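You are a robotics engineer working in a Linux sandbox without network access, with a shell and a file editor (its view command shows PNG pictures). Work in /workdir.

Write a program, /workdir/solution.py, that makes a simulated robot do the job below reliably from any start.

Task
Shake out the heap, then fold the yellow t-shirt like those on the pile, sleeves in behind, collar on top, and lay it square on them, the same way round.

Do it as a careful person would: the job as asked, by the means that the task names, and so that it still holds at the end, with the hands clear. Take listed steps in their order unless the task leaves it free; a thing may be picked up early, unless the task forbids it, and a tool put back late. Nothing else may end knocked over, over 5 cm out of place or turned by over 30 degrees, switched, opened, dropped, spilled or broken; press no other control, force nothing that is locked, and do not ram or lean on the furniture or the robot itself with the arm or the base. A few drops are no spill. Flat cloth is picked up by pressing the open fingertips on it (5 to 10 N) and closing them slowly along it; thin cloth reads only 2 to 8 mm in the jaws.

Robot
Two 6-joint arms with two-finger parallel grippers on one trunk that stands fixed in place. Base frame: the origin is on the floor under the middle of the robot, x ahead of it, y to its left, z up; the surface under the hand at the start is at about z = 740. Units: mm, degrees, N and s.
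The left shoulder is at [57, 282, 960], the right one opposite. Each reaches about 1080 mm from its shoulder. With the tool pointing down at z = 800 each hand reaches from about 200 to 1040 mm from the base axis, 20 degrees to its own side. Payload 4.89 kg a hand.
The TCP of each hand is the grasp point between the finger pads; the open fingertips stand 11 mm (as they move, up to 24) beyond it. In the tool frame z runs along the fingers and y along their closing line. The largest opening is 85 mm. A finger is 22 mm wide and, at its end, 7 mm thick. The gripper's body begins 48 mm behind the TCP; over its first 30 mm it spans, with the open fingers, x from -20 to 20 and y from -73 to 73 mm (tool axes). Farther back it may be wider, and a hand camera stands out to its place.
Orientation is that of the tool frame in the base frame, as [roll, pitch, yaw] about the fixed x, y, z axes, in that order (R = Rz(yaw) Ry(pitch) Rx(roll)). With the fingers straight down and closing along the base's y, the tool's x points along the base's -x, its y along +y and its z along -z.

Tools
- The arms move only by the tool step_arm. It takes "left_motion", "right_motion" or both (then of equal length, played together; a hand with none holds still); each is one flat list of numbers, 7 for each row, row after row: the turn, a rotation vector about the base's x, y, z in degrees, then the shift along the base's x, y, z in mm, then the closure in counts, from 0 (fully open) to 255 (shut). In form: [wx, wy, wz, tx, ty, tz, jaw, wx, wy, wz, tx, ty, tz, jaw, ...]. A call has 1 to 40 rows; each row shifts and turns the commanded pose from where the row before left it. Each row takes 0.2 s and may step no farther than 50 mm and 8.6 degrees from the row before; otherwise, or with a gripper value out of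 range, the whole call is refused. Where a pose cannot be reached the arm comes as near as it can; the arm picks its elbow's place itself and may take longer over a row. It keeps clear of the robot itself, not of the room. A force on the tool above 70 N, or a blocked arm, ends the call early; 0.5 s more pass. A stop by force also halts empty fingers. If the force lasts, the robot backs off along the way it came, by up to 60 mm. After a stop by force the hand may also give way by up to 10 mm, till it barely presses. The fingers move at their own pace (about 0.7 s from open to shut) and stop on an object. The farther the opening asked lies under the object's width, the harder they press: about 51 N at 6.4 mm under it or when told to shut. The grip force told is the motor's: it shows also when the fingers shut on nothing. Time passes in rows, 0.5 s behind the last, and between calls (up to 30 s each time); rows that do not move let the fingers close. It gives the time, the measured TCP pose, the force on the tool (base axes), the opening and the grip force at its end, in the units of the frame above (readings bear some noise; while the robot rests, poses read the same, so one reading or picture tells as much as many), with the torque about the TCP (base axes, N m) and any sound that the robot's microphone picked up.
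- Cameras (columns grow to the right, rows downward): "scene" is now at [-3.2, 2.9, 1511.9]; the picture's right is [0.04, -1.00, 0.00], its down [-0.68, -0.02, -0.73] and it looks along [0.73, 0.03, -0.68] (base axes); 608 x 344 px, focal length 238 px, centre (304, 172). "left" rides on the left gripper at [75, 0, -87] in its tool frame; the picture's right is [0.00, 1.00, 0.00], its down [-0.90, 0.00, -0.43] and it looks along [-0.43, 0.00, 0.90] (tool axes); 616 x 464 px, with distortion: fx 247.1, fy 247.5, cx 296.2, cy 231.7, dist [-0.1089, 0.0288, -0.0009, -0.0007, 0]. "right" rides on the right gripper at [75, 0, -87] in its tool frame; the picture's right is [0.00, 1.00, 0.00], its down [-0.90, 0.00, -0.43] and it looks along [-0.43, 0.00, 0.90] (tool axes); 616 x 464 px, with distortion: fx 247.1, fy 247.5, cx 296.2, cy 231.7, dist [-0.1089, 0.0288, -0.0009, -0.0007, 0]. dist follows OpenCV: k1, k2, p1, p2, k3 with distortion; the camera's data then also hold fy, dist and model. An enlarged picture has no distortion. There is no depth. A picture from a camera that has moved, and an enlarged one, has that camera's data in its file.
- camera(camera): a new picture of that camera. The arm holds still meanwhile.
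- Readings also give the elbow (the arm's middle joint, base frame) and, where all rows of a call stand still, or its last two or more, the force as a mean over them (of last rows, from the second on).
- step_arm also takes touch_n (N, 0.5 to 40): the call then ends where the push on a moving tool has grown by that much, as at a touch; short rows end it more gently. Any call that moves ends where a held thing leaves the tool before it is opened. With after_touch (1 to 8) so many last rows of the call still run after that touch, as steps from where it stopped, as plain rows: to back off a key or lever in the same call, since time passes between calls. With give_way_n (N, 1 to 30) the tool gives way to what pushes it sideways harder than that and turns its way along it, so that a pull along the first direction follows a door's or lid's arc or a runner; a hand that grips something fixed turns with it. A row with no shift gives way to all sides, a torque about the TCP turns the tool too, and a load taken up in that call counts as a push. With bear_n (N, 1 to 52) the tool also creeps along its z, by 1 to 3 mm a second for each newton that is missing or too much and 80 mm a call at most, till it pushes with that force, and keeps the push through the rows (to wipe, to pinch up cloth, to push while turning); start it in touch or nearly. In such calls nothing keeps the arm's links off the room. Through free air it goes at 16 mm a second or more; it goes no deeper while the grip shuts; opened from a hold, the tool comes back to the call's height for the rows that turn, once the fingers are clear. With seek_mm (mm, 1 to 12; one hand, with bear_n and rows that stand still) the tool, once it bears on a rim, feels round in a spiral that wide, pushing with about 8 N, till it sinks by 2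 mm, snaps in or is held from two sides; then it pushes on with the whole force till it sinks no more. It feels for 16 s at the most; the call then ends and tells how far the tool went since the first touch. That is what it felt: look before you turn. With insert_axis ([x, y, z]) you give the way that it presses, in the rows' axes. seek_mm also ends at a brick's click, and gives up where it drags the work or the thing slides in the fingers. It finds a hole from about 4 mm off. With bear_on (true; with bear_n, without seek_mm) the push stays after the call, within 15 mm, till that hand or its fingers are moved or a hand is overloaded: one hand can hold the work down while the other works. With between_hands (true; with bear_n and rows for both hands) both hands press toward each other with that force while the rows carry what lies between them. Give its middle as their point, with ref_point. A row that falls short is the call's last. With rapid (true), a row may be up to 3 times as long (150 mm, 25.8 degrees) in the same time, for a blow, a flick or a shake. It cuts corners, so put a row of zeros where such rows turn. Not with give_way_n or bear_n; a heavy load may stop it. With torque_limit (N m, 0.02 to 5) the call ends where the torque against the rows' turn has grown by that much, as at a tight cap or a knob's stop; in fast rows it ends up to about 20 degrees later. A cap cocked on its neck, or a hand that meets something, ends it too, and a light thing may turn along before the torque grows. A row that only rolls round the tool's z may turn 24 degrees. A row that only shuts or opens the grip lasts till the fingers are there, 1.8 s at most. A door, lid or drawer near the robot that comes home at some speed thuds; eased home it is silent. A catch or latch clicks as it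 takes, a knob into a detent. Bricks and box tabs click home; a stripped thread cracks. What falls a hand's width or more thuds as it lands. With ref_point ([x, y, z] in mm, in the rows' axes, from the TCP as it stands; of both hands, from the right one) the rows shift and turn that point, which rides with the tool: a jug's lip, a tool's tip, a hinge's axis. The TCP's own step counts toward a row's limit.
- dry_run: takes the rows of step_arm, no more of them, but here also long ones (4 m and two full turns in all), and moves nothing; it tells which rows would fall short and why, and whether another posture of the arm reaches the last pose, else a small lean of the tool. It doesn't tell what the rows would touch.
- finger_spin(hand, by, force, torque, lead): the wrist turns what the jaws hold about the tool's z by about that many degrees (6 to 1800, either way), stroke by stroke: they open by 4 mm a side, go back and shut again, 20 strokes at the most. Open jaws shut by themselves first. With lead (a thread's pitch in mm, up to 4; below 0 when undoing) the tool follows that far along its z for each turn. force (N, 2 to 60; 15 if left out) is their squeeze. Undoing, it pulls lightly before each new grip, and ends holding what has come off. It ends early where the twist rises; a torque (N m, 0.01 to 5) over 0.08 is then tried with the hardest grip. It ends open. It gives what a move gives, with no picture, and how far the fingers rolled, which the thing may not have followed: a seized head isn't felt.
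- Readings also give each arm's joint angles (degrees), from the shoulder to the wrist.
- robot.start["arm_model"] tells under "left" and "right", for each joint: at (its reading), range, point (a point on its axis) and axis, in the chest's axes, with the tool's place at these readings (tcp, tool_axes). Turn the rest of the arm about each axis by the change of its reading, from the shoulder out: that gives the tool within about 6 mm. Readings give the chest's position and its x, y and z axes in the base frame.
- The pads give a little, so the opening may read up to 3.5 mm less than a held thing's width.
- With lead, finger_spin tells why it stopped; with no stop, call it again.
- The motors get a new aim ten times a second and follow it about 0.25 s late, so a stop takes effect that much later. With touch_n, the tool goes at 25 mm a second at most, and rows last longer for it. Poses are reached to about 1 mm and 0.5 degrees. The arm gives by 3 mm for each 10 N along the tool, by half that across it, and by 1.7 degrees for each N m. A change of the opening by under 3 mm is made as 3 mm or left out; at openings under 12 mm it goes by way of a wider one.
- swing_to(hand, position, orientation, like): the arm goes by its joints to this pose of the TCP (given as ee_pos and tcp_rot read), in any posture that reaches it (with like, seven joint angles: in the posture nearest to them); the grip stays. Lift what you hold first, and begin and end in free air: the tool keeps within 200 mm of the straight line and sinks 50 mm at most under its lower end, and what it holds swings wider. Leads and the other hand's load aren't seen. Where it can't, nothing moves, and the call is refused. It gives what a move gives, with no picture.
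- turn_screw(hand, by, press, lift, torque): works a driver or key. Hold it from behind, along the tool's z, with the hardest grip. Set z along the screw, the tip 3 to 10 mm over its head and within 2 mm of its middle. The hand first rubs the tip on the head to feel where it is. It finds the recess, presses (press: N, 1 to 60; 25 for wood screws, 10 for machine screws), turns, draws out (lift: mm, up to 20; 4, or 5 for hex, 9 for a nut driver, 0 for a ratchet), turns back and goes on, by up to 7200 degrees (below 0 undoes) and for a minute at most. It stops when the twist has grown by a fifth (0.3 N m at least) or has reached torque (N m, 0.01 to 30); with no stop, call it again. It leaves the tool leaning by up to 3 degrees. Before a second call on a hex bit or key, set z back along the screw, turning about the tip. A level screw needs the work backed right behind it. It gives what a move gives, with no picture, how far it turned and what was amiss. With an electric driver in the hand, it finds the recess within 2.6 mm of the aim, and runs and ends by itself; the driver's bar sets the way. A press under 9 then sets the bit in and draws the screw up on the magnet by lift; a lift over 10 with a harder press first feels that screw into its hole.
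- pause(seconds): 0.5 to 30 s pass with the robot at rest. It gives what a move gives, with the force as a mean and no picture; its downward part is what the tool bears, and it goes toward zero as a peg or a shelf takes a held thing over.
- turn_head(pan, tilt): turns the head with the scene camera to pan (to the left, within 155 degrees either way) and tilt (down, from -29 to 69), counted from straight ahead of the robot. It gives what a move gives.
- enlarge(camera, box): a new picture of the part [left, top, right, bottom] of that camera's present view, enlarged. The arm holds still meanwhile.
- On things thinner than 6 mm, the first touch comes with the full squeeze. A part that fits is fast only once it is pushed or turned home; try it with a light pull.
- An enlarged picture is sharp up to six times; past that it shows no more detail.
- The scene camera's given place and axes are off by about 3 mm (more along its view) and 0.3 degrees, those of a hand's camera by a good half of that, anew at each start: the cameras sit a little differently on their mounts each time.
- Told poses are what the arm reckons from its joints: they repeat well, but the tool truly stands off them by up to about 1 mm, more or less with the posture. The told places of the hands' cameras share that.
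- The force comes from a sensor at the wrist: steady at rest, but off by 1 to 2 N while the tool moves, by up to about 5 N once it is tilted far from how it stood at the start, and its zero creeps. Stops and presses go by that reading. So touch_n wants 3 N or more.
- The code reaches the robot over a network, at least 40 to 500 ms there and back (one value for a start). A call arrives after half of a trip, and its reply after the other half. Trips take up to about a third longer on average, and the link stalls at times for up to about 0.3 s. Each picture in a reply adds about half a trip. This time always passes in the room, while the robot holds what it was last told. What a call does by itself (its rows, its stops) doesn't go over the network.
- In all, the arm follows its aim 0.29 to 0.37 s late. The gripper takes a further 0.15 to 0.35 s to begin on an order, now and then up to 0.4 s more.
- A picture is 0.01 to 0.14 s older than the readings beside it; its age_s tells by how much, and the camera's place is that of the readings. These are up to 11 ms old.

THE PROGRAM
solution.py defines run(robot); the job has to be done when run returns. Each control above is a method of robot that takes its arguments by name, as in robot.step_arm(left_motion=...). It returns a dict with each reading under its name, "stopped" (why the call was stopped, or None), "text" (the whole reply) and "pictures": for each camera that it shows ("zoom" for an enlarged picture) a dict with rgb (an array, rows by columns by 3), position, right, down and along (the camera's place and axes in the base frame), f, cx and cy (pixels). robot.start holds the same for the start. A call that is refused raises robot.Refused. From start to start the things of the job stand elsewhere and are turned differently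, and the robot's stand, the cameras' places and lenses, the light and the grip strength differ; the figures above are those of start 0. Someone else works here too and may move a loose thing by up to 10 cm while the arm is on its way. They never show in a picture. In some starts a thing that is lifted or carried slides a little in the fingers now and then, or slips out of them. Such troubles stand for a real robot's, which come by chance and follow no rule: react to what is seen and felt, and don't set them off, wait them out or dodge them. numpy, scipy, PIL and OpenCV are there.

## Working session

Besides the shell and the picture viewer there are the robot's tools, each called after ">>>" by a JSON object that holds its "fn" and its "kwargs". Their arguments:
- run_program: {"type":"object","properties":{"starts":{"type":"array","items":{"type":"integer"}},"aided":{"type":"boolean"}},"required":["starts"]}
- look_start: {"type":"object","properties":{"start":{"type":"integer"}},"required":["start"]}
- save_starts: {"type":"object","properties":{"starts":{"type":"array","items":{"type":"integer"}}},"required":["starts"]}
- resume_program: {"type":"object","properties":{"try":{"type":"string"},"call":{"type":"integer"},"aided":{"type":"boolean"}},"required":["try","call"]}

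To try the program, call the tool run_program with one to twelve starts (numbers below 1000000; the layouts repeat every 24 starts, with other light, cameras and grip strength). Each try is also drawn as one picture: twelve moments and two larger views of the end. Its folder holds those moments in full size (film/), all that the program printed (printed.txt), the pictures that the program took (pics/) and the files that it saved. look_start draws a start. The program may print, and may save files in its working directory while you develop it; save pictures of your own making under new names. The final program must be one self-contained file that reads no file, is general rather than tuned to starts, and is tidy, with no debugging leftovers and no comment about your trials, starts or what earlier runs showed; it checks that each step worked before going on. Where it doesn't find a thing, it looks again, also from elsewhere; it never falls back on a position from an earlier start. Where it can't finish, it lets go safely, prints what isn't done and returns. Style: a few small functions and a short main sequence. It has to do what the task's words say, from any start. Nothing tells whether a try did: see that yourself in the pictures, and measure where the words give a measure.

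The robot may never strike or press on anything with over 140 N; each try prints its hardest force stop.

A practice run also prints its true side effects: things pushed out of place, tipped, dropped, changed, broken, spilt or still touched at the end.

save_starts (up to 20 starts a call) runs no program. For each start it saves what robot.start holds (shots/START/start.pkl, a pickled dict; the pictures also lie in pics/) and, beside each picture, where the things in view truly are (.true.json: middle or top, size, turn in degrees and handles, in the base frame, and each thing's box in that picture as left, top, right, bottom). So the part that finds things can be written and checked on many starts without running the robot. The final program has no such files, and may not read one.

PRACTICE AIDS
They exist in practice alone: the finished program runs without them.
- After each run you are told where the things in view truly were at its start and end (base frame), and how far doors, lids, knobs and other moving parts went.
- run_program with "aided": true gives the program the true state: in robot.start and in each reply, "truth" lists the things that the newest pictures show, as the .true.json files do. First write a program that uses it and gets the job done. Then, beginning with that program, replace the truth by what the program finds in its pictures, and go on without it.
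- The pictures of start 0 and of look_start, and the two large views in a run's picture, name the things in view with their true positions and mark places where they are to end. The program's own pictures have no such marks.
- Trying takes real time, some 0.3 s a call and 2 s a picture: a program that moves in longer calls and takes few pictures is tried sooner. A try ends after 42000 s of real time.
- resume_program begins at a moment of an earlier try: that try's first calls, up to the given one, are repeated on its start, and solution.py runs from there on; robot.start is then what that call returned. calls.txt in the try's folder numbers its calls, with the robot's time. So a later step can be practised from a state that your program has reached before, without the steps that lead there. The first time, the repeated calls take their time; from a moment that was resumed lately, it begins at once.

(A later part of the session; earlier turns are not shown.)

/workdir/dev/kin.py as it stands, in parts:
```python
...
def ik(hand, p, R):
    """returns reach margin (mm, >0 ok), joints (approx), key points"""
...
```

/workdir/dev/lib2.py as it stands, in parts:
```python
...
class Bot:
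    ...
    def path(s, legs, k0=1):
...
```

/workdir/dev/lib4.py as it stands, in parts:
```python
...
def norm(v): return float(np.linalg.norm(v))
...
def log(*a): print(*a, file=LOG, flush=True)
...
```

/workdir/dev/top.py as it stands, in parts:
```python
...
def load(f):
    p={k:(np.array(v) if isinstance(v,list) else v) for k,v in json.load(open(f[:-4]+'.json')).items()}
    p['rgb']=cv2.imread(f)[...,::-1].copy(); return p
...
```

View /workdir/dev/s.png

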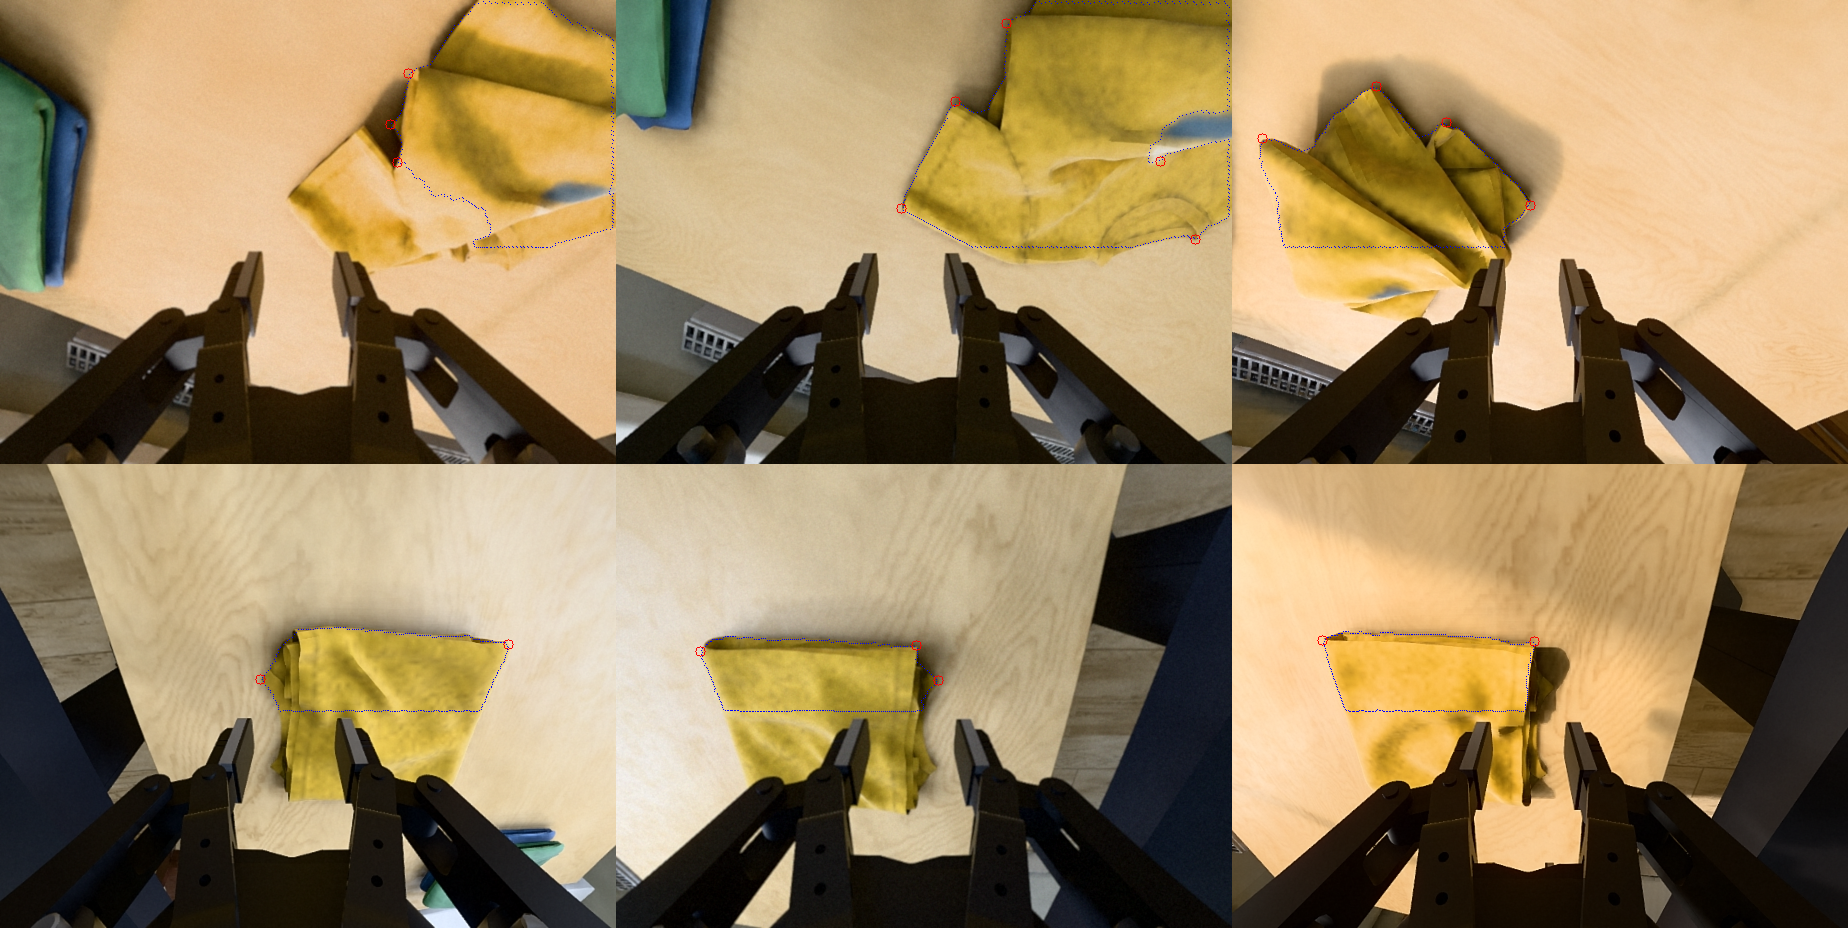

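```bash
cd /workdir; cat > /tmp/sc.py <<'E'
import cv2,numpy as np,sys
F=['011_start16/pics/013_right','011_start3/pics/079_right','011_start1/pics/040_zoom','011_start3/pics/076_zoom','011_start16/pics/005_left','011_start22/pics/092_zoom','011_start7/pics/039_zoom','011_start8/pics/079_left']
rows=[]
for f in F:
    im=cv2.imread(f'runs/{f}.png'); im=im[:250] if 'zoom' not in f else im
    b,g,r=cv2.GaussianBlur(im.astype(np.float32),(0,0),1).reshape(-1,3).T
    out=[cv2.resize(im,(300,220))]
    for y,lo,hi in ((np.log((g+2)/(b+2)),-0.2,2.5),(np.log((r+2)/(g+2)),-0.2,0.6)):
        H=np.histogram2d(y,g,bins=(220,300),range=((lo,hi),(0,256)))[0][::-1]
        h=cv2.applyColorMap((np.log1p(H)/np.log1p(H.max())*255).astype(np.uint8),cv2.COLORMAP_INFERNO)
        for v in np.arange(0,hi,0.5 if hi>1 else 0.2): k=int(220-(v-lo)/(hi-lo)*220); cv2.line(h,(0,k),(8,k),(255,255,255)); cv2.putText(h,f'{v:.1f}',(10,k+4),0,0.35,(255,255,255))
        out.append(h)
    rows.append(np.hstack(out))
cv2.imwrite('dev/s.png',np.vstack([np.hstack(rows[i:i+2]) for i in range(0,8,2)]))
im=cv2.imread('runs/011_start16/pics/013_right.png')
for p in ((370,170),(390,210),(420,230),(330,220),(250,180),(450,120),(380,130)): print(p,im[p[1]-2:p[1]+3,p[0]-2:p[0]+3].mean((0,1))[::-1].round())
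im=cv2.imread('runs/011_start3/pics/079_right.png')
for p in ((312,222),(308,210),(325,205),(322,240),(400,220),(240,220)): print(p,im[p[1]-1:p[1]+2,p[0]-1:p[0]+2].mean((0,1))[::-1].round())
E
python /tmp/sc.py
```

```text
(370, 170) [241. 203. 156.]
(390, 210) [237. 191. 126.]
(420, 230) [240. 198. 141.]
(330, 220) [176. 128.  22.]
(250, 180) [237. 200. 159.]
(450, 120) [166. 128.  36.]
(380, 130) [72. 46.  8.]
(312, 222) [73. 52.  1.]
(308, 210) [51. 33.  1.]
(325, 205) [73. 51. 13.]
(322, 240) [116.  83.  36.]
(400, 220) [249. 198. 129.]
(240, 220) [220. 164.  37.]
```

View /workdir/dev/s.png

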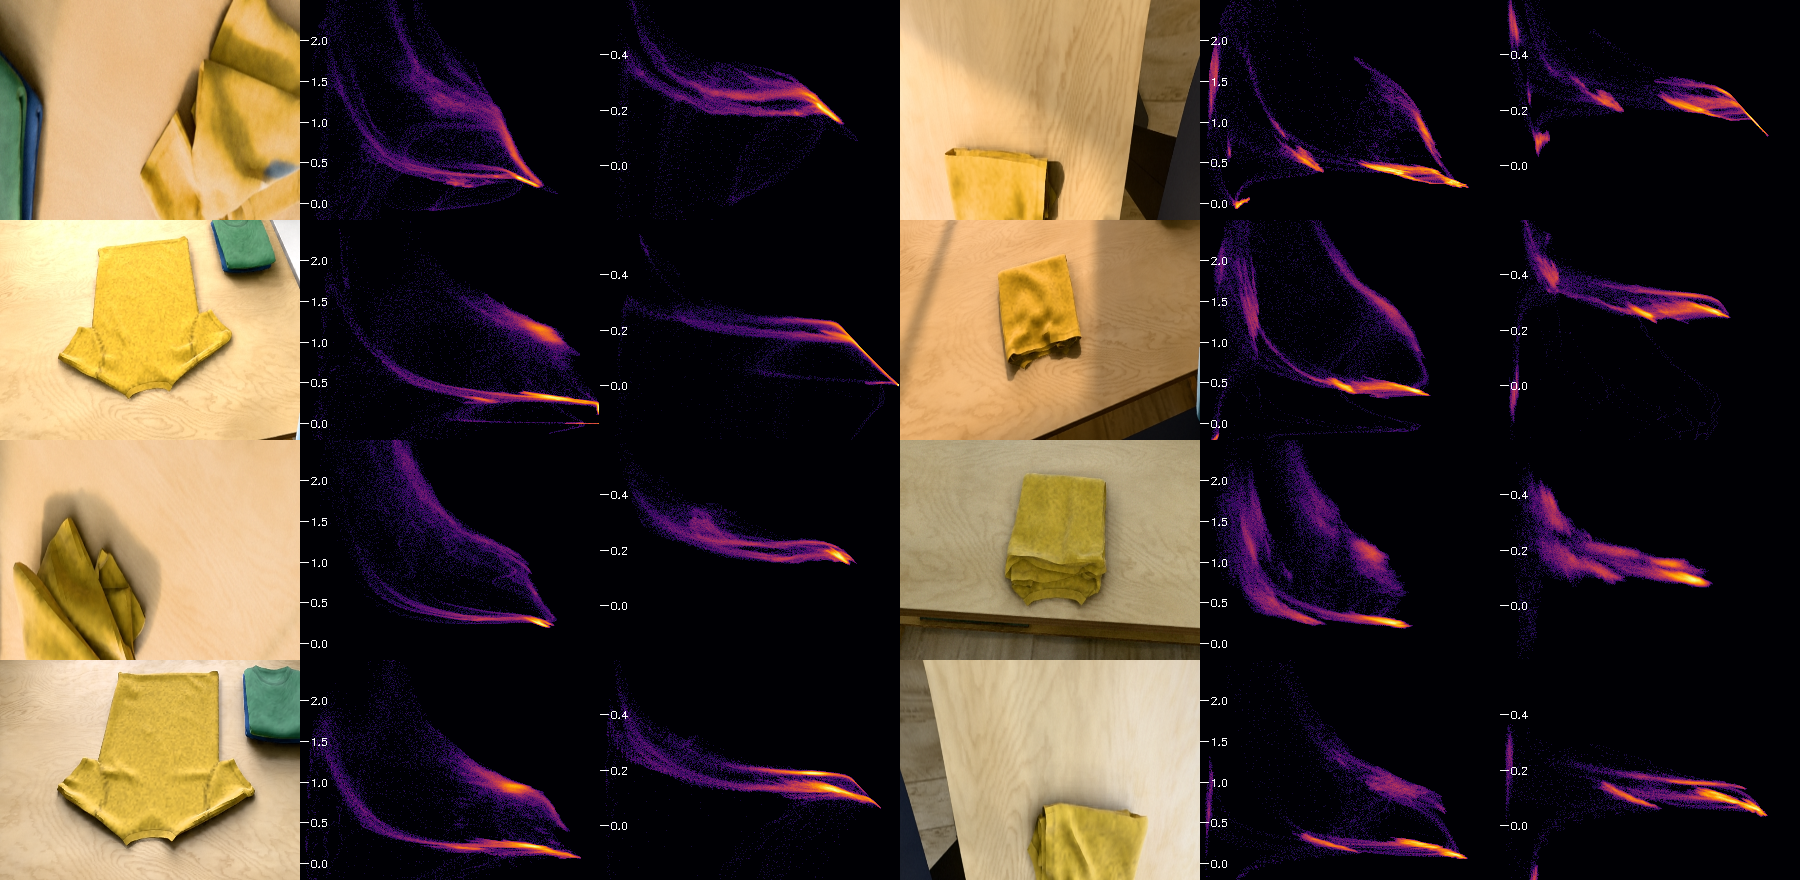

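```bash
cd /workdir; sed -n '/TRUTH flat/,/TRUTH half/p' runs/011_start7/log.txt | sed -E 's/corners.*//; s/ gf [0-9.]*//g; s/ w=[0-9]*//; s/np.float64//g' | cut -c1-330; cat > dev/cap.py <<'E'
import numpy as np
from kin import ik
def segd(p,q,r,s):
    t=np.linspace(0,1,25)[:,None]; return np.linalg.norm((p+(q-p)*t)[:,None]-(r+(s-r)*t)[None],axis=2).min()
def caps(h,p,R):
    m,j,k=ik(h,p,R); n=k['n']; s=1 if h=='left' else -1; base=np.array([60,420*s,960.])
    W,W1,E,z=k['W'],k['W1'],k['E'],k['z']; off=-134*n
    return m,j,dict(upper=(base+off,E+off,55),fore=(E,W1+off*0+134*n,45),w1=(W1+134*n,W1,42),w2=(W1,W,42),w3=(W-50*z,W+110*z,42),grip=(W+110*z,W+200*z,45),cam=(W+155*z+75*k['x'],W+155*z+40*k['x'],25)),k
E
python - <<'E'
import sys; sys.path.insert(0,'/workdir/dev')
import json,pickle,numpy as np
s=pickle.load(open('/workdir/shots/0/start.pkl','rb')); np.set_printoptions(suppress=True,precision=1)
print(json.dumps(s['arm_model']['left'])[:1500])
E
```

```text
  TRUTH flat ABCD [[795, 273, 749], [793, -45, 752], [451, -117, 748], [473, 358, 745]] N [374, 127, 742] c [570, 121, 743] open 0.98 top 758.0 
{'a': array([ 0.99893161, -0.04621288]), 'l': array([0.04621288, 0.99893161]), 'mid': (149.39456403485946), 'width': (321.56706888636097), 'end': (793.5665676210797), 'length': (446.4500825267698), 'fill': (0.9376422764227642)}
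over[8] t=60.0 | l [785, 266, 840, -3, 0, 0, 32] d[-26.1, 16.0, 10.1] F[1.1, 1.7, -2.4] gap 31.8 | r [481, 368, 840, -3, 0, 0, 32] d[-2.7, -61.4, 12.8] F[0.8, 1.1, -1.1] gap 31.4
   !! stopped in row 8 (left hand): the arm was blocked (arm near the other arm); the commanded pose is now the measured one 'time: 60.0\nleft_ee_pos: [758.9, 282.2, 874.1]\nleft_tcp_rot: [-179.9, -0.8, 177.6]\nleft_wrist_force: [1.1, 1.7, -2.4]\nleft_moment: [-0.17, 0.07, -0.01]\nleft_finger_gap: 31.8\nleft_gripper_force: 0.1\n
  match left [-2. -6.] 0.014
  match right [ 4. -4.] 0.007
down[4] t=62.2 | l [783, 260, 741, -3, 0, 0, 32] d[-0.4, -2.0, 2.4] F[0.2, -0.4, 0.1] gap 31.8 | r [485, 364, 741, -3, 0, 0, 32] d[-1.0, -2.3, 1.3] F[-0.1, 0.1, -0.1] gap 31.4
close[3] t=64.2 | l [782, 244, 743, -3, 0, 0, 0] d[0.1, 1.3, -1.2] F[1.1, 1.5, 4.0] gap 3.0 | r [484, 348, 742, -3, 0, 0, 0] d[0.8, 1.3, -0.3] F[0.1, 1.2, 3.0] gap 2.2
fold[10] t=67.8 | l [778, 152, 752, -3, 2, 50, 0] d[-0.3, -0.9, -1.9] F[3.3, 0.9, 1.6] gap 3.0 | r [472, 80, 752, -3, 2, 50, 0] d[-0.5, -0.3, -2.8] F[-0.1, 2.4, -0.7] gap 1.9
open[1] t=69.3 | l [777, 151, 757, -3, 2, 50, 24] d[-0.0, -0.0, -0.1] F[3.3, 1.0, 1.0] gap 23.7 | r [472, 80, 756, -3, 2, 50, 24] d[-0.1, 0.0, 0.5] F[0.0, 2.8, -1.1] gap 24.1
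away[8] t=72.5 | l [430, 470, 1000, 0, 0, 0, 24] d[1.4, 1.0, -0.1] F[0.5, 0.1, -0.4] gap 23.7 | r [430, -470, 1000, 0, 0, 0, 24] d[-0.6, -0.6, -0.4] F[0.0, 0.0, -0.5] gap 24.1
  TRUTH side ABCD [[793, 143, 755], [792, -44, 752], [451, -118, 748], [468, 73, 751]] N [375, 124, 742] c [570, 88, 745] open 0.74 top 761.0 
{'a': array([ 0.99929068, -0.03765812]), 'l': array([0.03765812, 0.99929068]), 'mid': (103.56967616860733), 'width': (252.23336640402272), 'end': (798.2491442767202), 'length': (447.0555939649659), 'fill': (0.9554312233813304)}
over[6] t=75.6 | l [462, -122, 840, -2, 0, 0, 32] d[-1.6, -1.4, 0.2] F[0.0, 0.2, -0.4] gap 31.4 | r [775, -44, 840, -2, 0, 0, 32] d[0.3, 0.5, -0.5] F[-0.1, 0.2, -0.5] gap 31.8
  match right [0. 4.] 0.012
  match left [-2.  4.] 0.008
down[3] t=78.5 | l [460, -118, 741, -2, 0, 0, 32] d[0.5, 0.1, 0.5] F[1.4, 0.0, 3.7] gap 31.8 | r [775, -40, 741, -2, 0, 0, 32] d[-0.3, -0.4, 0.5] F[0.4, 0.3, 0.8] gap 31.8
close[3] t=79.8 | l [460, -102, 742, -2, 0, 0, 0] d[0.2, -0.6, 0.8] F[-0.1, -2.2, 7.3] gap 1.9 | r [776, -24, 742, -2, 0, 0, 0] d[1.3, -0.5, 0.2] F[0.3, -1.5, 4.9] gap 2.2
fold[10] t=82.8 | l [471, 170, 755, -2, -2, -50, 0] d[-0.3, 1.0, -3.3] F[-4.1, -0.1, -0.8] gap 1.9 | r [781, 68, 755, -2, -2, -50, 0] d[-0.9, 1.1, -2.6] F[0.2, -0.7, -0.3] gap 2.2
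open[1] t=84.3 | l [470, 171, 758, -2, -2, -50, 24] d[0.2, -0.1, 0.3] F[-4.0, -0.1, -0.5] gap 24.1 | r [780, 69, 758, -2, -2, -50, 24] d[0.1, -0.6, -0.2] F[0.0, -0.6, -0.1] gap 24.4
away[9] t=87.7 | l [430, 470, 1000, 0, 0, 0, 24] d[-0.3, -0.3, -0.1] F[0.6, -0.1, -0.2] gap 24.1 | r [430, -470, 1000, 0, 0, 0, 24] d[0.5, -0.6, 1.5] F[0.1, 0.4, -0.4] gap 24.4
  TRUTH side ABCD [[795, 148, 755], [793, 79, 755], [468, 178, 756], [470, 78, 753]] N [376, 125, 742] c [573, 118, 747] open 0.53 top 766.0 
{'a': array([ 0.99993389, -0.01149881]), 'l': array([0.01149881, 0.99993389]), 'mid': (124.69646966240441), 'width': (185.73204520198644), 'end': (804.1498791994741), 'length': (450.2202043964767), 'fill': (0.950354609929078)}
mid 124.69646966240441 128.9247928495362
over[6] t=90.9 | l [798, 180, 840, -91, 0, 0, 36] d[0.6, -0.5, 1.1] F[0.1, 0.1, -0.7] gap 35.9 | r [798, 52, 840, 89, 0, 0, 36] d[-0.1, 0.1, 0.5] F[0.0, -0.2, -0.6] gap 36.3
  match left [-4. -2.] 0.014
  match right [-2.  2.] 0.016
down[3] t=93.8 | l [794, 178, 743, -91, 0, 0, 36] d[-0.6, 0.4, 0.1] F[0.7, 0.4, 2.5] gap 35.9 | r [796, 54, 743, 89, 0, 0, 36] d[-0.4, 0.1, -0.4] F[0.3, -1.4, 2.3] gap 36.3
close[3] t=95.7 | l [776, 178, 743, -91, 0, 0, 0] d[0.9, -0.6, 1.0] F[-0.3, -0.4, 7.2] gap 4.1 | r [778, 54, 743, 89, 0, 0, 0] d[0.3, 0.1, 0.9] F[0.8, 0.2, 6.9] gap 3.3
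fold[16] t=99.7 | l [396, 187, 758, -91, 45, -6, 0] d[4.5, 0.1, 6.8] F[-1.8, -1.2, -1.0] gap 3.7 | r [395, 62, 758, 89, 45, 4, 0] d[-0.5, -0.3, -3.3] F[0.1, 1.3, -1.0] gap 3.3
open[1] t=101.2 | l [401, 187, 772, -91, 45, -6, 28] d[0.3, -0.3, -0.4] F[-1.7, -1.5, -2.2] gap 27.8 | r [394, 61, 762, 89, 45, 4, 28] d[0.2, 0.1, -0.6] F[-0.3, 1.5, -2.3] gap 28.1
away[8] t=102.3 | l [430, 470, 1000, 0, 0, 0, 28] d[-44.2, -280.8, -215.1] F[-1.0, -1.1, -1.6] gap 27.8 | r [430, -470, 1000, 0, 0, 0, 28] d[-60.1, 529.4, -213.5] F[-0.1, 1.0, -2.0] gap 28.1
   !! None 'time: 102.3\nleft_ee_pos: [370.1, 191.3, 802.9]\nleft_tcp_rot: [138.8, 4.6, 87.7]\nleft_wrist_force: [-1.0, -1.1, -1.6]\nleft_moment: [0.11, -0.27, 0.04]\nleft_finger_gap: 27.8\nleft_gripper_force: 0.0\nleft' ['stops so far: 1']
above[4] t=104.7 | r [677, -186, 1040, 90, 0, 0, 0] d[-0.6, 1.6, -0.1] F[0.4, -0.1, -0.3] gap 0.0
back[4] t=106.5 | r [430, -470, 1000, 0, 0, 0, 0] d[-0.6, 0.4, -0.9] F[-0.9, 0.1, 0.0] gap 0.0
41 {'centre': array([ 679.91326904, -210.99624634]), 'a': array([ 0.99905616, -0.04343727]), 'length': 216.40426635742188, 'width': 176.96324157714844, 'filled': [np.int64(570), np.int64(793)]} [682.0, -211.0, 771.0] -93.0
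  TRUTH half ABCD [[372, 151, 746], [372, 86, 746], [465, 179, 753], [467, 76, 749]] N [375, 125, 742] c [482, 120, 753] open 0.25 top 805.0 
{"at": [1.45, 10.56, 0.0, 93.11, 103.69, 89.99, 1.43], "range": [[-170.0, 170.0], [-95.0, 112.0], [0.0, 0.0], [2.0, 164.0], [-66.0, 273.0], [-170.0, 170.0], [-175.0, 175.0]], "point": [[60.0, 420.0, 0.0], [56.5, 282.0, 0.0], [56.5, 282.0, 0.0], [137.7, 411.0, 417.8], [518.5, 401.4, 325.1], [515.2, 274.5, 325.1], [615.2, 271.9, 225.2]], "axis": [[0.0, 0.0, -1.0], [0.0252, 0.9997, 0.0], [0.0, 0.0, 0.0], [0.0252, 0.9997, 0.0], [-0.0252, -0.9997, 0.0], [0.9997, -0.0252, 0.0003], [-0.0003, 0.0001, 1.0]], "slides": [false, false, false, false, false, false, false], "tcp": [615.3, 271.9, 83.1], "tool_axes": [[-1.0, 0.0003, -0.0003], [0.0003, 1.0, -0.0001], [0.0003, -0.0001, -1.0]]}
```

```bash
cd /workdir; ls; ls dev runs; wc -l dev/*.py; cat dev/lib4.py
```

```text
dev
pics
runs
shots
solution.py
start0
dev:
cap.py
e1.py
e2.py
e3.py
e4.py
e5.py
e6.py
kin.py
lib0.py
lib1.py
lib2.py
lib3.py
lib4.py
mk.py
mock.py
s.png
s2.png
see.py
sheet.py
sheet0.py
sheet_scene0.png
sheet_scene1.png
t3.py
t4.py
t5.py
t6.py
td.py
top.py

runs:
002_start1
004_start0
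005_start10
005_start12
005_start14
005_start20
005_start22
005_start3
005_start4
005_start5
005_start8
005_start9
006_start11
006_start12
006_start13
006_start15
006_start16
006_start7
007_start7
008_start12
009_start1
009_start12
009_start13
009_start17
009_start6
009_start7
010_start10
010_start12
010_start14
010_start17
010_start20
010_start23
011_start1
011_start16
011_start22
011_start3
011_start7
011_start8
    8 dev/cap.py
   18 dev/e1.py
   52 dev/e2.py
  165 dev/e3.py
  132 dev/e4.py
  145 dev/e5.py
  155 dev/e6.py
   28 dev/kin.py
   54 dev/lib0.py
   84 dev/lib1.py
  111 dev/lib2.py
  122 dev/lib3.py
  106 dev/lib4.py
   14 dev/mk.py
   37 dev/mock.py
   76 dev/see.py
   16 dev/sheet.py
   14 dev/sheet0.py
   24 dev/t3.py
   23 dev/t4.py
   28 dev/t5.py
   23 dev/t6.py
   23 dev/td.py
   17 dev/top.py
 1475 total
import numpy as np, cv2, time
from scipy.spatial.transform import Rotation as Rot
from scipy import ndimage as ndi

DOWN = Rot.from_euler('xyz', [180, 0, 180], degrees=True)
HANDS = ('left', 'right'); SIDE = {'left': 1, 'right': -1}
TZ = 740.
def A(*x): return np.array(x, float)
def norm(v): return float(np.linalg.norm(v))
def unit(v): return np.asarray(v, float)/max(norm(v), 1e-9)
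def perp(d): return A(-d[1], d[0])
def ang(d): return float(np.degrees(np.arctan2(d[1], d[0])))
def heading(a): return A(np.cos(np.radians(a)), np.sin(np.radians(a)))
def wrap(a, m=360): return (a+m/2) % m-m/2
def yaw_for(h, d, near=None):
    near = -25*SIDE[h] if near is None else near
    return near+wrap(ang(d)-90-near, 180)
def rotation(yaw, lean): return Rot.from_rotvec([lean[1], -lean[0], 0], degrees=True)*Rot.from_euler('z', yaw, degrees=True)*DOWN
def margin(h, tip, z):
    s = SIDE[h]; base = A(60, 420*s, 960); W = tip-266*z
    d = W[:2]-base[:2]; a = np.arctan2(d[1], d[0])+s*np.arcsin(min(1, 134/norm(d)))
    f = A(np.cos(a), np.sin(a), 0); W1 = W-100*unit(np.cross(z, A(-f[1], f[0], 0)))-base
    return 816-np.hypot(W1@f, W1[2])
def tool_lean(h, aim):
    out = unit(aim[:2]-A(60, 420*SIDE[h])); across = aim[4:6]@perp(out)
    for along in np.arange(aim[4:6]@out, 66):
        room = np.sqrt(max(0, max(55, norm(aim[4:6]))**2-along**2))
        lean = out*along+perp(out)*np.clip(across, -room, room)
        a = np.radians(norm(lean)); z = A(*(unit(lean)*np.sin(a)), -np.cos(a))
        if margin(h, aim[:3], z) > 12: break
    return lean, z
def tool_pose(h, aim):
    lean, z = tool_lean(h, aim)
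    return aim[:3]-24*z, rotation(aim[3], lean)
LOG = open('log.txt', 'w')
def log(*a): print(*a, file=LOG, flush=True)
def leg(xy=None, z=None, yaw=None, lean=None, gap=None):
    v = np.full(7, np.nan)
    for where, x in ((slice(0, 2), xy), (2, None if z is None else TZ+z), (3, yaw), (slice(4, 6), lean), (6, gap)):
        if x is not None: v[where] = x
    return v

class Bot:
    def __init__(s, robot):
        s.r = robot; s.last = robot.start; s.scene = robot.start['pictures'].get('scene'); s.aim = {}
        for h in HANDS:
            p, R = s.pose(h); z = R.apply([0, 0, 1]); lean = unit(z[:2])*np.degrees(np.arccos(min(1, -z[2])))
            yaw = ang((rotation(0, lean)*DOWN).inv().apply(R.apply([-1, 0, 0])))
            s.aim[h] = A(*(p+24*z), yaw, *lean, s.last[h+'_finger_gap'] if s.last[h+'_finger_gap'] > 12 else 0)
        s.w0 = time.time()
    def pose(s, h): return A(*s.last[h+'_ee_pos']), Rot.from_euler('xyz', s.last[h+'_tcp_rot'], degrees=True)
    def xy(s, h): return s.aim[h][:2].copy()
    def rows(s, legs, step):
        hands = [h for h in HANDS if any(h in l for l in legs)]
        aim = {h: s.aim[h].copy() for h in hands}; pose = {h: s.pose(h) for h in hands}; rows = {h: [] for h in hands}
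        most_mm, most_deg = (49.5, 8.5) if step < 50 else (149, 25.5)
        def steps_to(new): return {h: A(*(new[h][1]*pose[h][1].inv()).as_rotvec(degrees=True), *(new[h][0]-pose[h][0])) for h in hands}
        def count(steps, mm, deg): return int(np.ceil(max(1, *(max(norm(d[:3])/deg, norm(d[3:])/mm) for d in steps.values()))))
        for l in legs:
            goal = {h: np.where(np.isnan(l.get(h, leg())), aim[h], l.get(h, leg())) for h in hands}
            n = count(steps_to({h: tool_pose(h, goal[h]) for h in hands}), min(l.get('step', step), most_mm*0.97), most_deg*0.95)
            for k in range(1, n+1):
                new = {h: tool_pose(h, aim[h]+(goal[h]-aim[h])*k/n) for h in hands}
                steps = steps_to(new); m = count(steps, most_mm, most_deg); pose = new
                for h in hands: rows[h] += [[*(steps[h]/m), int(np.clip(round(255-3*goal[h][6]), 0, 255))]]*m
            aim = goal
        return rows, aim
    def go(s, tag, *legs, step=49, **kw):
        rows, aim = s.rows(legs, step); n = len(next(iter(rows.values())))
        if step > 50: kw['rapid'] = True
        for i in range(0, n, 40):
            s.last = rep = s.r.step_arm(**{h+'_motion': [x if j == 6 else float(x) for r in v[i:i+40] for j, x in enumerate(r)] for h, v in rows.items()}, **kw)
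            if rep['stopped']: break
        short = False; txt = f"{tag}[{n}] t={rep['time']} w={time.time()-s.w0:.0f}"
        for h in rows:
            p, R = s.pose(h); tip = p+R.apply([0, 0, 24]); d = tip-aim[h][:3]
            txt += f" | {h[0]} {np.round(aim[h]).astype(int).tolist()} d{d.round(1).tolist()} F{rep[h+'_wrist_force']} gap {rep[h+'_finger_gap']} gf {rep[h+'_gripper_force']}"
            s.aim[h] = aim[h]; s.aim[h][:3] = tip
            if (rep['stopped'] or norm(d) > 25) and 'touch_n' not in kw:
                short = 'touch_n' not in kw; z = R.apply([0, 0, 1]); lean = unit(z[:2])*np.degrees(np.arccos(min(1, -z[2])))
                s.aim[h][3:6] = ang((rotation(0, lean)*DOWN).inv().apply(R.apply([-1, 0, 0]))), *lean
        log(txt); extra = rep['text'].split('head pan, tilt')[-1].split('\n')[1:]
        if rep['stopped'] and 'touch_n' not in kw or short: log('   !!', rep['stopped'], repr(rep['text'][:200]), extra)
        return rep
    def dry(s, tag, *legs):
        rows, aim = s.rows(legs, 49)
        try: t = s.r.dry_run(**{h+'_motion': [float(x) for r in v[:40] for x in r] for h, v in rows.items()})['text']
        except Exception as e: t = repr(e)
        log('DRY', tag, t); return 'every row' in t
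    def zoom(s, pts, tag=''):
        uv = project(s.scene, pts); lo, hi = uv.min(0), uv.max(0)
        box = [int(max(0, lo[0])), int(max(0, lo[1])), int(min(608, hi[0])), int(min(344, hi[1]))]
        rep = s.r.enlarge(camera='scene', box=box); s.tell(rep, tag)
        s.pic = rep['pictures']['zoom']; return s.pic
    def tell(s, rep, tag=''):
        for t in rep.get('truth') or []:
            if 'green' in t['name']: s.pile = t
            if 'yellow' in t['name']:
                s.tee = t; s.oc = np.array(t['own_corners']); s.neck = np.array(t['neck']); s.c = np.array(t['centre'])
                log('  TRUTH', tag, 'ABCD', s.oc.astype(int).tolist(), 'N', s.neck.astype(int).tolist(), 'c', s.c.astype(int).tolist(), 'open', t['lies_open'], 'top', t['top_z'], 'corners', np.array(t['corners']).astype(int).tolist())

def cube(c, r):
    return [np.array(c)+np.array(r)*[i, j, k] for i in (-1, 1) for j in (-1, 1) for k in (-1, 1)]
def which(robot):
    S = {0: [615.3, 271.9], 1: [542.9, 139.2], 2: [549.7, 111.3], 3: [553.3, 92.8], 4: [473.6, 23.9], 5: [563.1, 206.7], 6: [661.4, 252.3], 7: [642.3, 314.2], 8: [597.6, 241.1], 9: [604.1, 303.3], 10: [471.9, -49.4], 11: [599.0, 333.7], 12: [590.2, 196.5], 13: [585.5, 212.0], 14: [664.6, 262.6], 15: [563.6, 191.9], 16: [520.1, 209.2], 17: [531.8, 176.5], 18: [658.1, 297.5], 19: [558.9, 212.0], 20: [540.3, 149.3], 21: [553.2, 90.7], 22: [532.9, 173.6], 23: [564.3, 184.6]}
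    return min(S, key=lambda k: np.linalg.norm(np.array(S[k])-robot.start['left_ee_pos'][:2]))
```

```bash
cd /workdir; cat dev/see.py
```

```text
CELL = 2.
GRID = np.dstack(np.meshgrid(np.arange(140, 1160, CELL), np.arange(-760, 760, CELL), indexing='ij'))
def cell(p): return tuple(np.clip(np.round((np.asarray(p)-GRID[0, 0])/CELL).astype(int), 0, A(*GRID.shape[:2]).astype(int)-1).T)
def project(pic, points):
    d = np.asarray(points, float)-pic['position']
    depth = np.maximum(d@pic['along'], 1)
    x, y = d@pic['right']/depth, d@pic['down']/depth
    k1, k2 = pic.get('dist', (0, 0))[:2]
    r2 = np.minimum(x*x+y*y, 4); g = 1+k1*r2+k2*r2*r2
    return np.stack([pic['cx']+pic['f']*x*g, pic['cy']+pic.get('fy', pic['f'])*y*g], -1)
def largest(mask):
    labels, n = ndi.label(mask)
    return labels == 1+np.argmax(np.bincount(labels[mask])[1:]) if n else mask
class View:
    def __init__(s, pic, height=3, offset=(0, 0), rows=None):
        uv = project(pic, np.dstack([GRID-offset, np.full(GRID.shape[:2], TZ+height)])).clip(-9, 9999).astype(np.float32)
        rgb = pic['rgb'][:rows].astype(np.float32)
        s.seen = (uv >= 1).all(2) & (uv[..., 0] < rgb.shape[1]-2) & (uv[..., 1] < rgb.shape[0]-2)
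        r, g, b = rgb.reshape(-1, 3).T
        wood = (r+g+b > 300) & (r > 1.2*b) & (b > 0.6*g) & (r > g)
        gain = A(215, 190, 150)/np.median(rgb.reshape(-1, 3)[wood], 0) if wood.sum() > 500 else 1
        s.rgb = cv2.remap(cv2.GaussianBlur(rgb, (0, 0), 0.8), uv[..., 0], uv[..., 1], cv2.INTER_LINEAR)*gain
        r, g, b = s.rgb.transpose(2, 0, 1)
        s.yellow = ndi.binary_opening(s.seen & (2*g-r-b > np.minimum(30, 0.2*(g+60))) & (r > 0.93*g) & (g > 1.33*b))
        s.wood = s.seen & ~s.yellow & (r > 1.2*b) & (r > g) & (r > 70)
        s.green = ndi.binary_opening(s.seen & (g > 1.15*r+4) & (g > 0.97*b), iterations=2)
        s.cloth = ndi.binary_fill_holes(ndi.binary_closing(largest(s.yellow), iterations=3))
        s.points = GRID[s.cloth]
    def corners(s, arm=8):
        outlines = cv2.findContours(s.cloth.astype(np.uint8), cv2.RETR_EXTERNAL, cv2.CHAIN_APPROX_NONE)[0]
        if not outlines or len(outlines[0]) < 6*arm: return []
        j, i = outlines[0][:, 0].T
        p = ndi.gaussian_filter1d(GRID[i, j], 1, axis=0, mode='wrap')
        u, v = [(d := np.roll(p, k, 0)-p)/np.linalg.norm(d, axis=1, keepdims=True).clip(1e-6) for k in (arm, -arm)]
        sharp = np.where(s.cloth[cell(p+4*(u+v))], (u*v).sum(1), -1)
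        cut = ndi.maximum_filter1d(~ndi.binary_erosion(s.seen, iterations=2)[i, j], arm+1, mode='wrap')
        peaks = (sharp == ndi.maximum_filter1d(sharp, 2*arm+1, mode='wrap')) & (sharp > -0.75) & ~cut
        return [(p[k]-unit(u[k]+v[k])*2, unit(u[k]+v[k])) for k in np.flatnonzero(peaks)]
    def edge(s, p, out, reach=40):
        d = s.points-p
        band = d[(np.abs(d@perp(out)) < 8) & (np.abs(d@out) < reach)]@out
        return p+out*np.percentile(band, 98) if len(band) else p
def square_end(points, depth, around=0, within=180):
    "the direction in which the outline ends most like a rectangle"
    def fill(angle):
        a = heading(angle); t = points@a
        end = points[t > t.max()-depth]@perp(a)
        return len(end)*CELL**2/(depth*(np.ptp(end)+CELL))
    best = max(np.arange(around-within, around+within, 2.), key=fill)
    a = heading(best)
    for _ in range(2):
        t, q = points@a, points@perp(a)
        stations = t.max()-np.linspace(25, depth, 8)
        sides = np.array([[f(q[np.abs(t-x) < 4]) if (np.abs(t-x) < 4).any() else 0 for f in (np.min, np.max)] for x in stations])
        a = heading(ang(a)+np.clip(np.degrees(np.polyfit(stations, sides.mean(1), 1)[0]), -3, 3))
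    t, q = points@a, points@perp(a)
    lo, hi = np.percentile(q[(t > t.max()-depth) & (t < t.max()-20)], [1, 99])
    end = np.percentile(t[t > t.max()-depth], 98)+depth*0.02
    return dict(a=a, l=perp(a), mid=(lo+hi)/2, width=(hi-lo)/0.98, end=end, length=end-t.min(), fill=fill(best))
def match(view, close, spot, radius=70, most=11):
    "shift that lays the view's outline onto a hand camera's close view around the spot, and the share that still differs"
    i, j = np.nonzero((close.yellow | close.wood) & (np.linalg.norm(GRID-spot, axis=2) < radius))
    if len(i) < 500: return A(0, 0), 1
    padded = np.pad(view.cloth, most); seen = close.cloth[i, j]
    shifts = [(di, dj) for di in range(-most, most+1) for dj in range(-most, most+1)]
    cost = [np.mean(padded[i+most-di, j+most-dj] != seen)+np.hypot(di, dj)*0.0012 for di, dj in shifts]
    return A(*shifts[int(np.argmin(cost))])*CELL, min(cost)
def pile_pose(view):
    points = GRID[ndi.binary_fill_holes(largest(view.green & (GRID[..., 0] < 1120)))]
    centre, size, angle = cv2.minAreaRect(points.astype(np.float32))
    a = heading(angle+(90 if size[1] > size[0] else 0))
    a = a*np.sign(a[0])
    t, q = (points-centre)@a, (points-centre)@perp(a)
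    filled = [np.sum(s*t > max(size)/2-22) for s in (1, -1)]
    return dict(centre=A(*centre), a=a, length=max(size), width=min(size), filled=filled)
```

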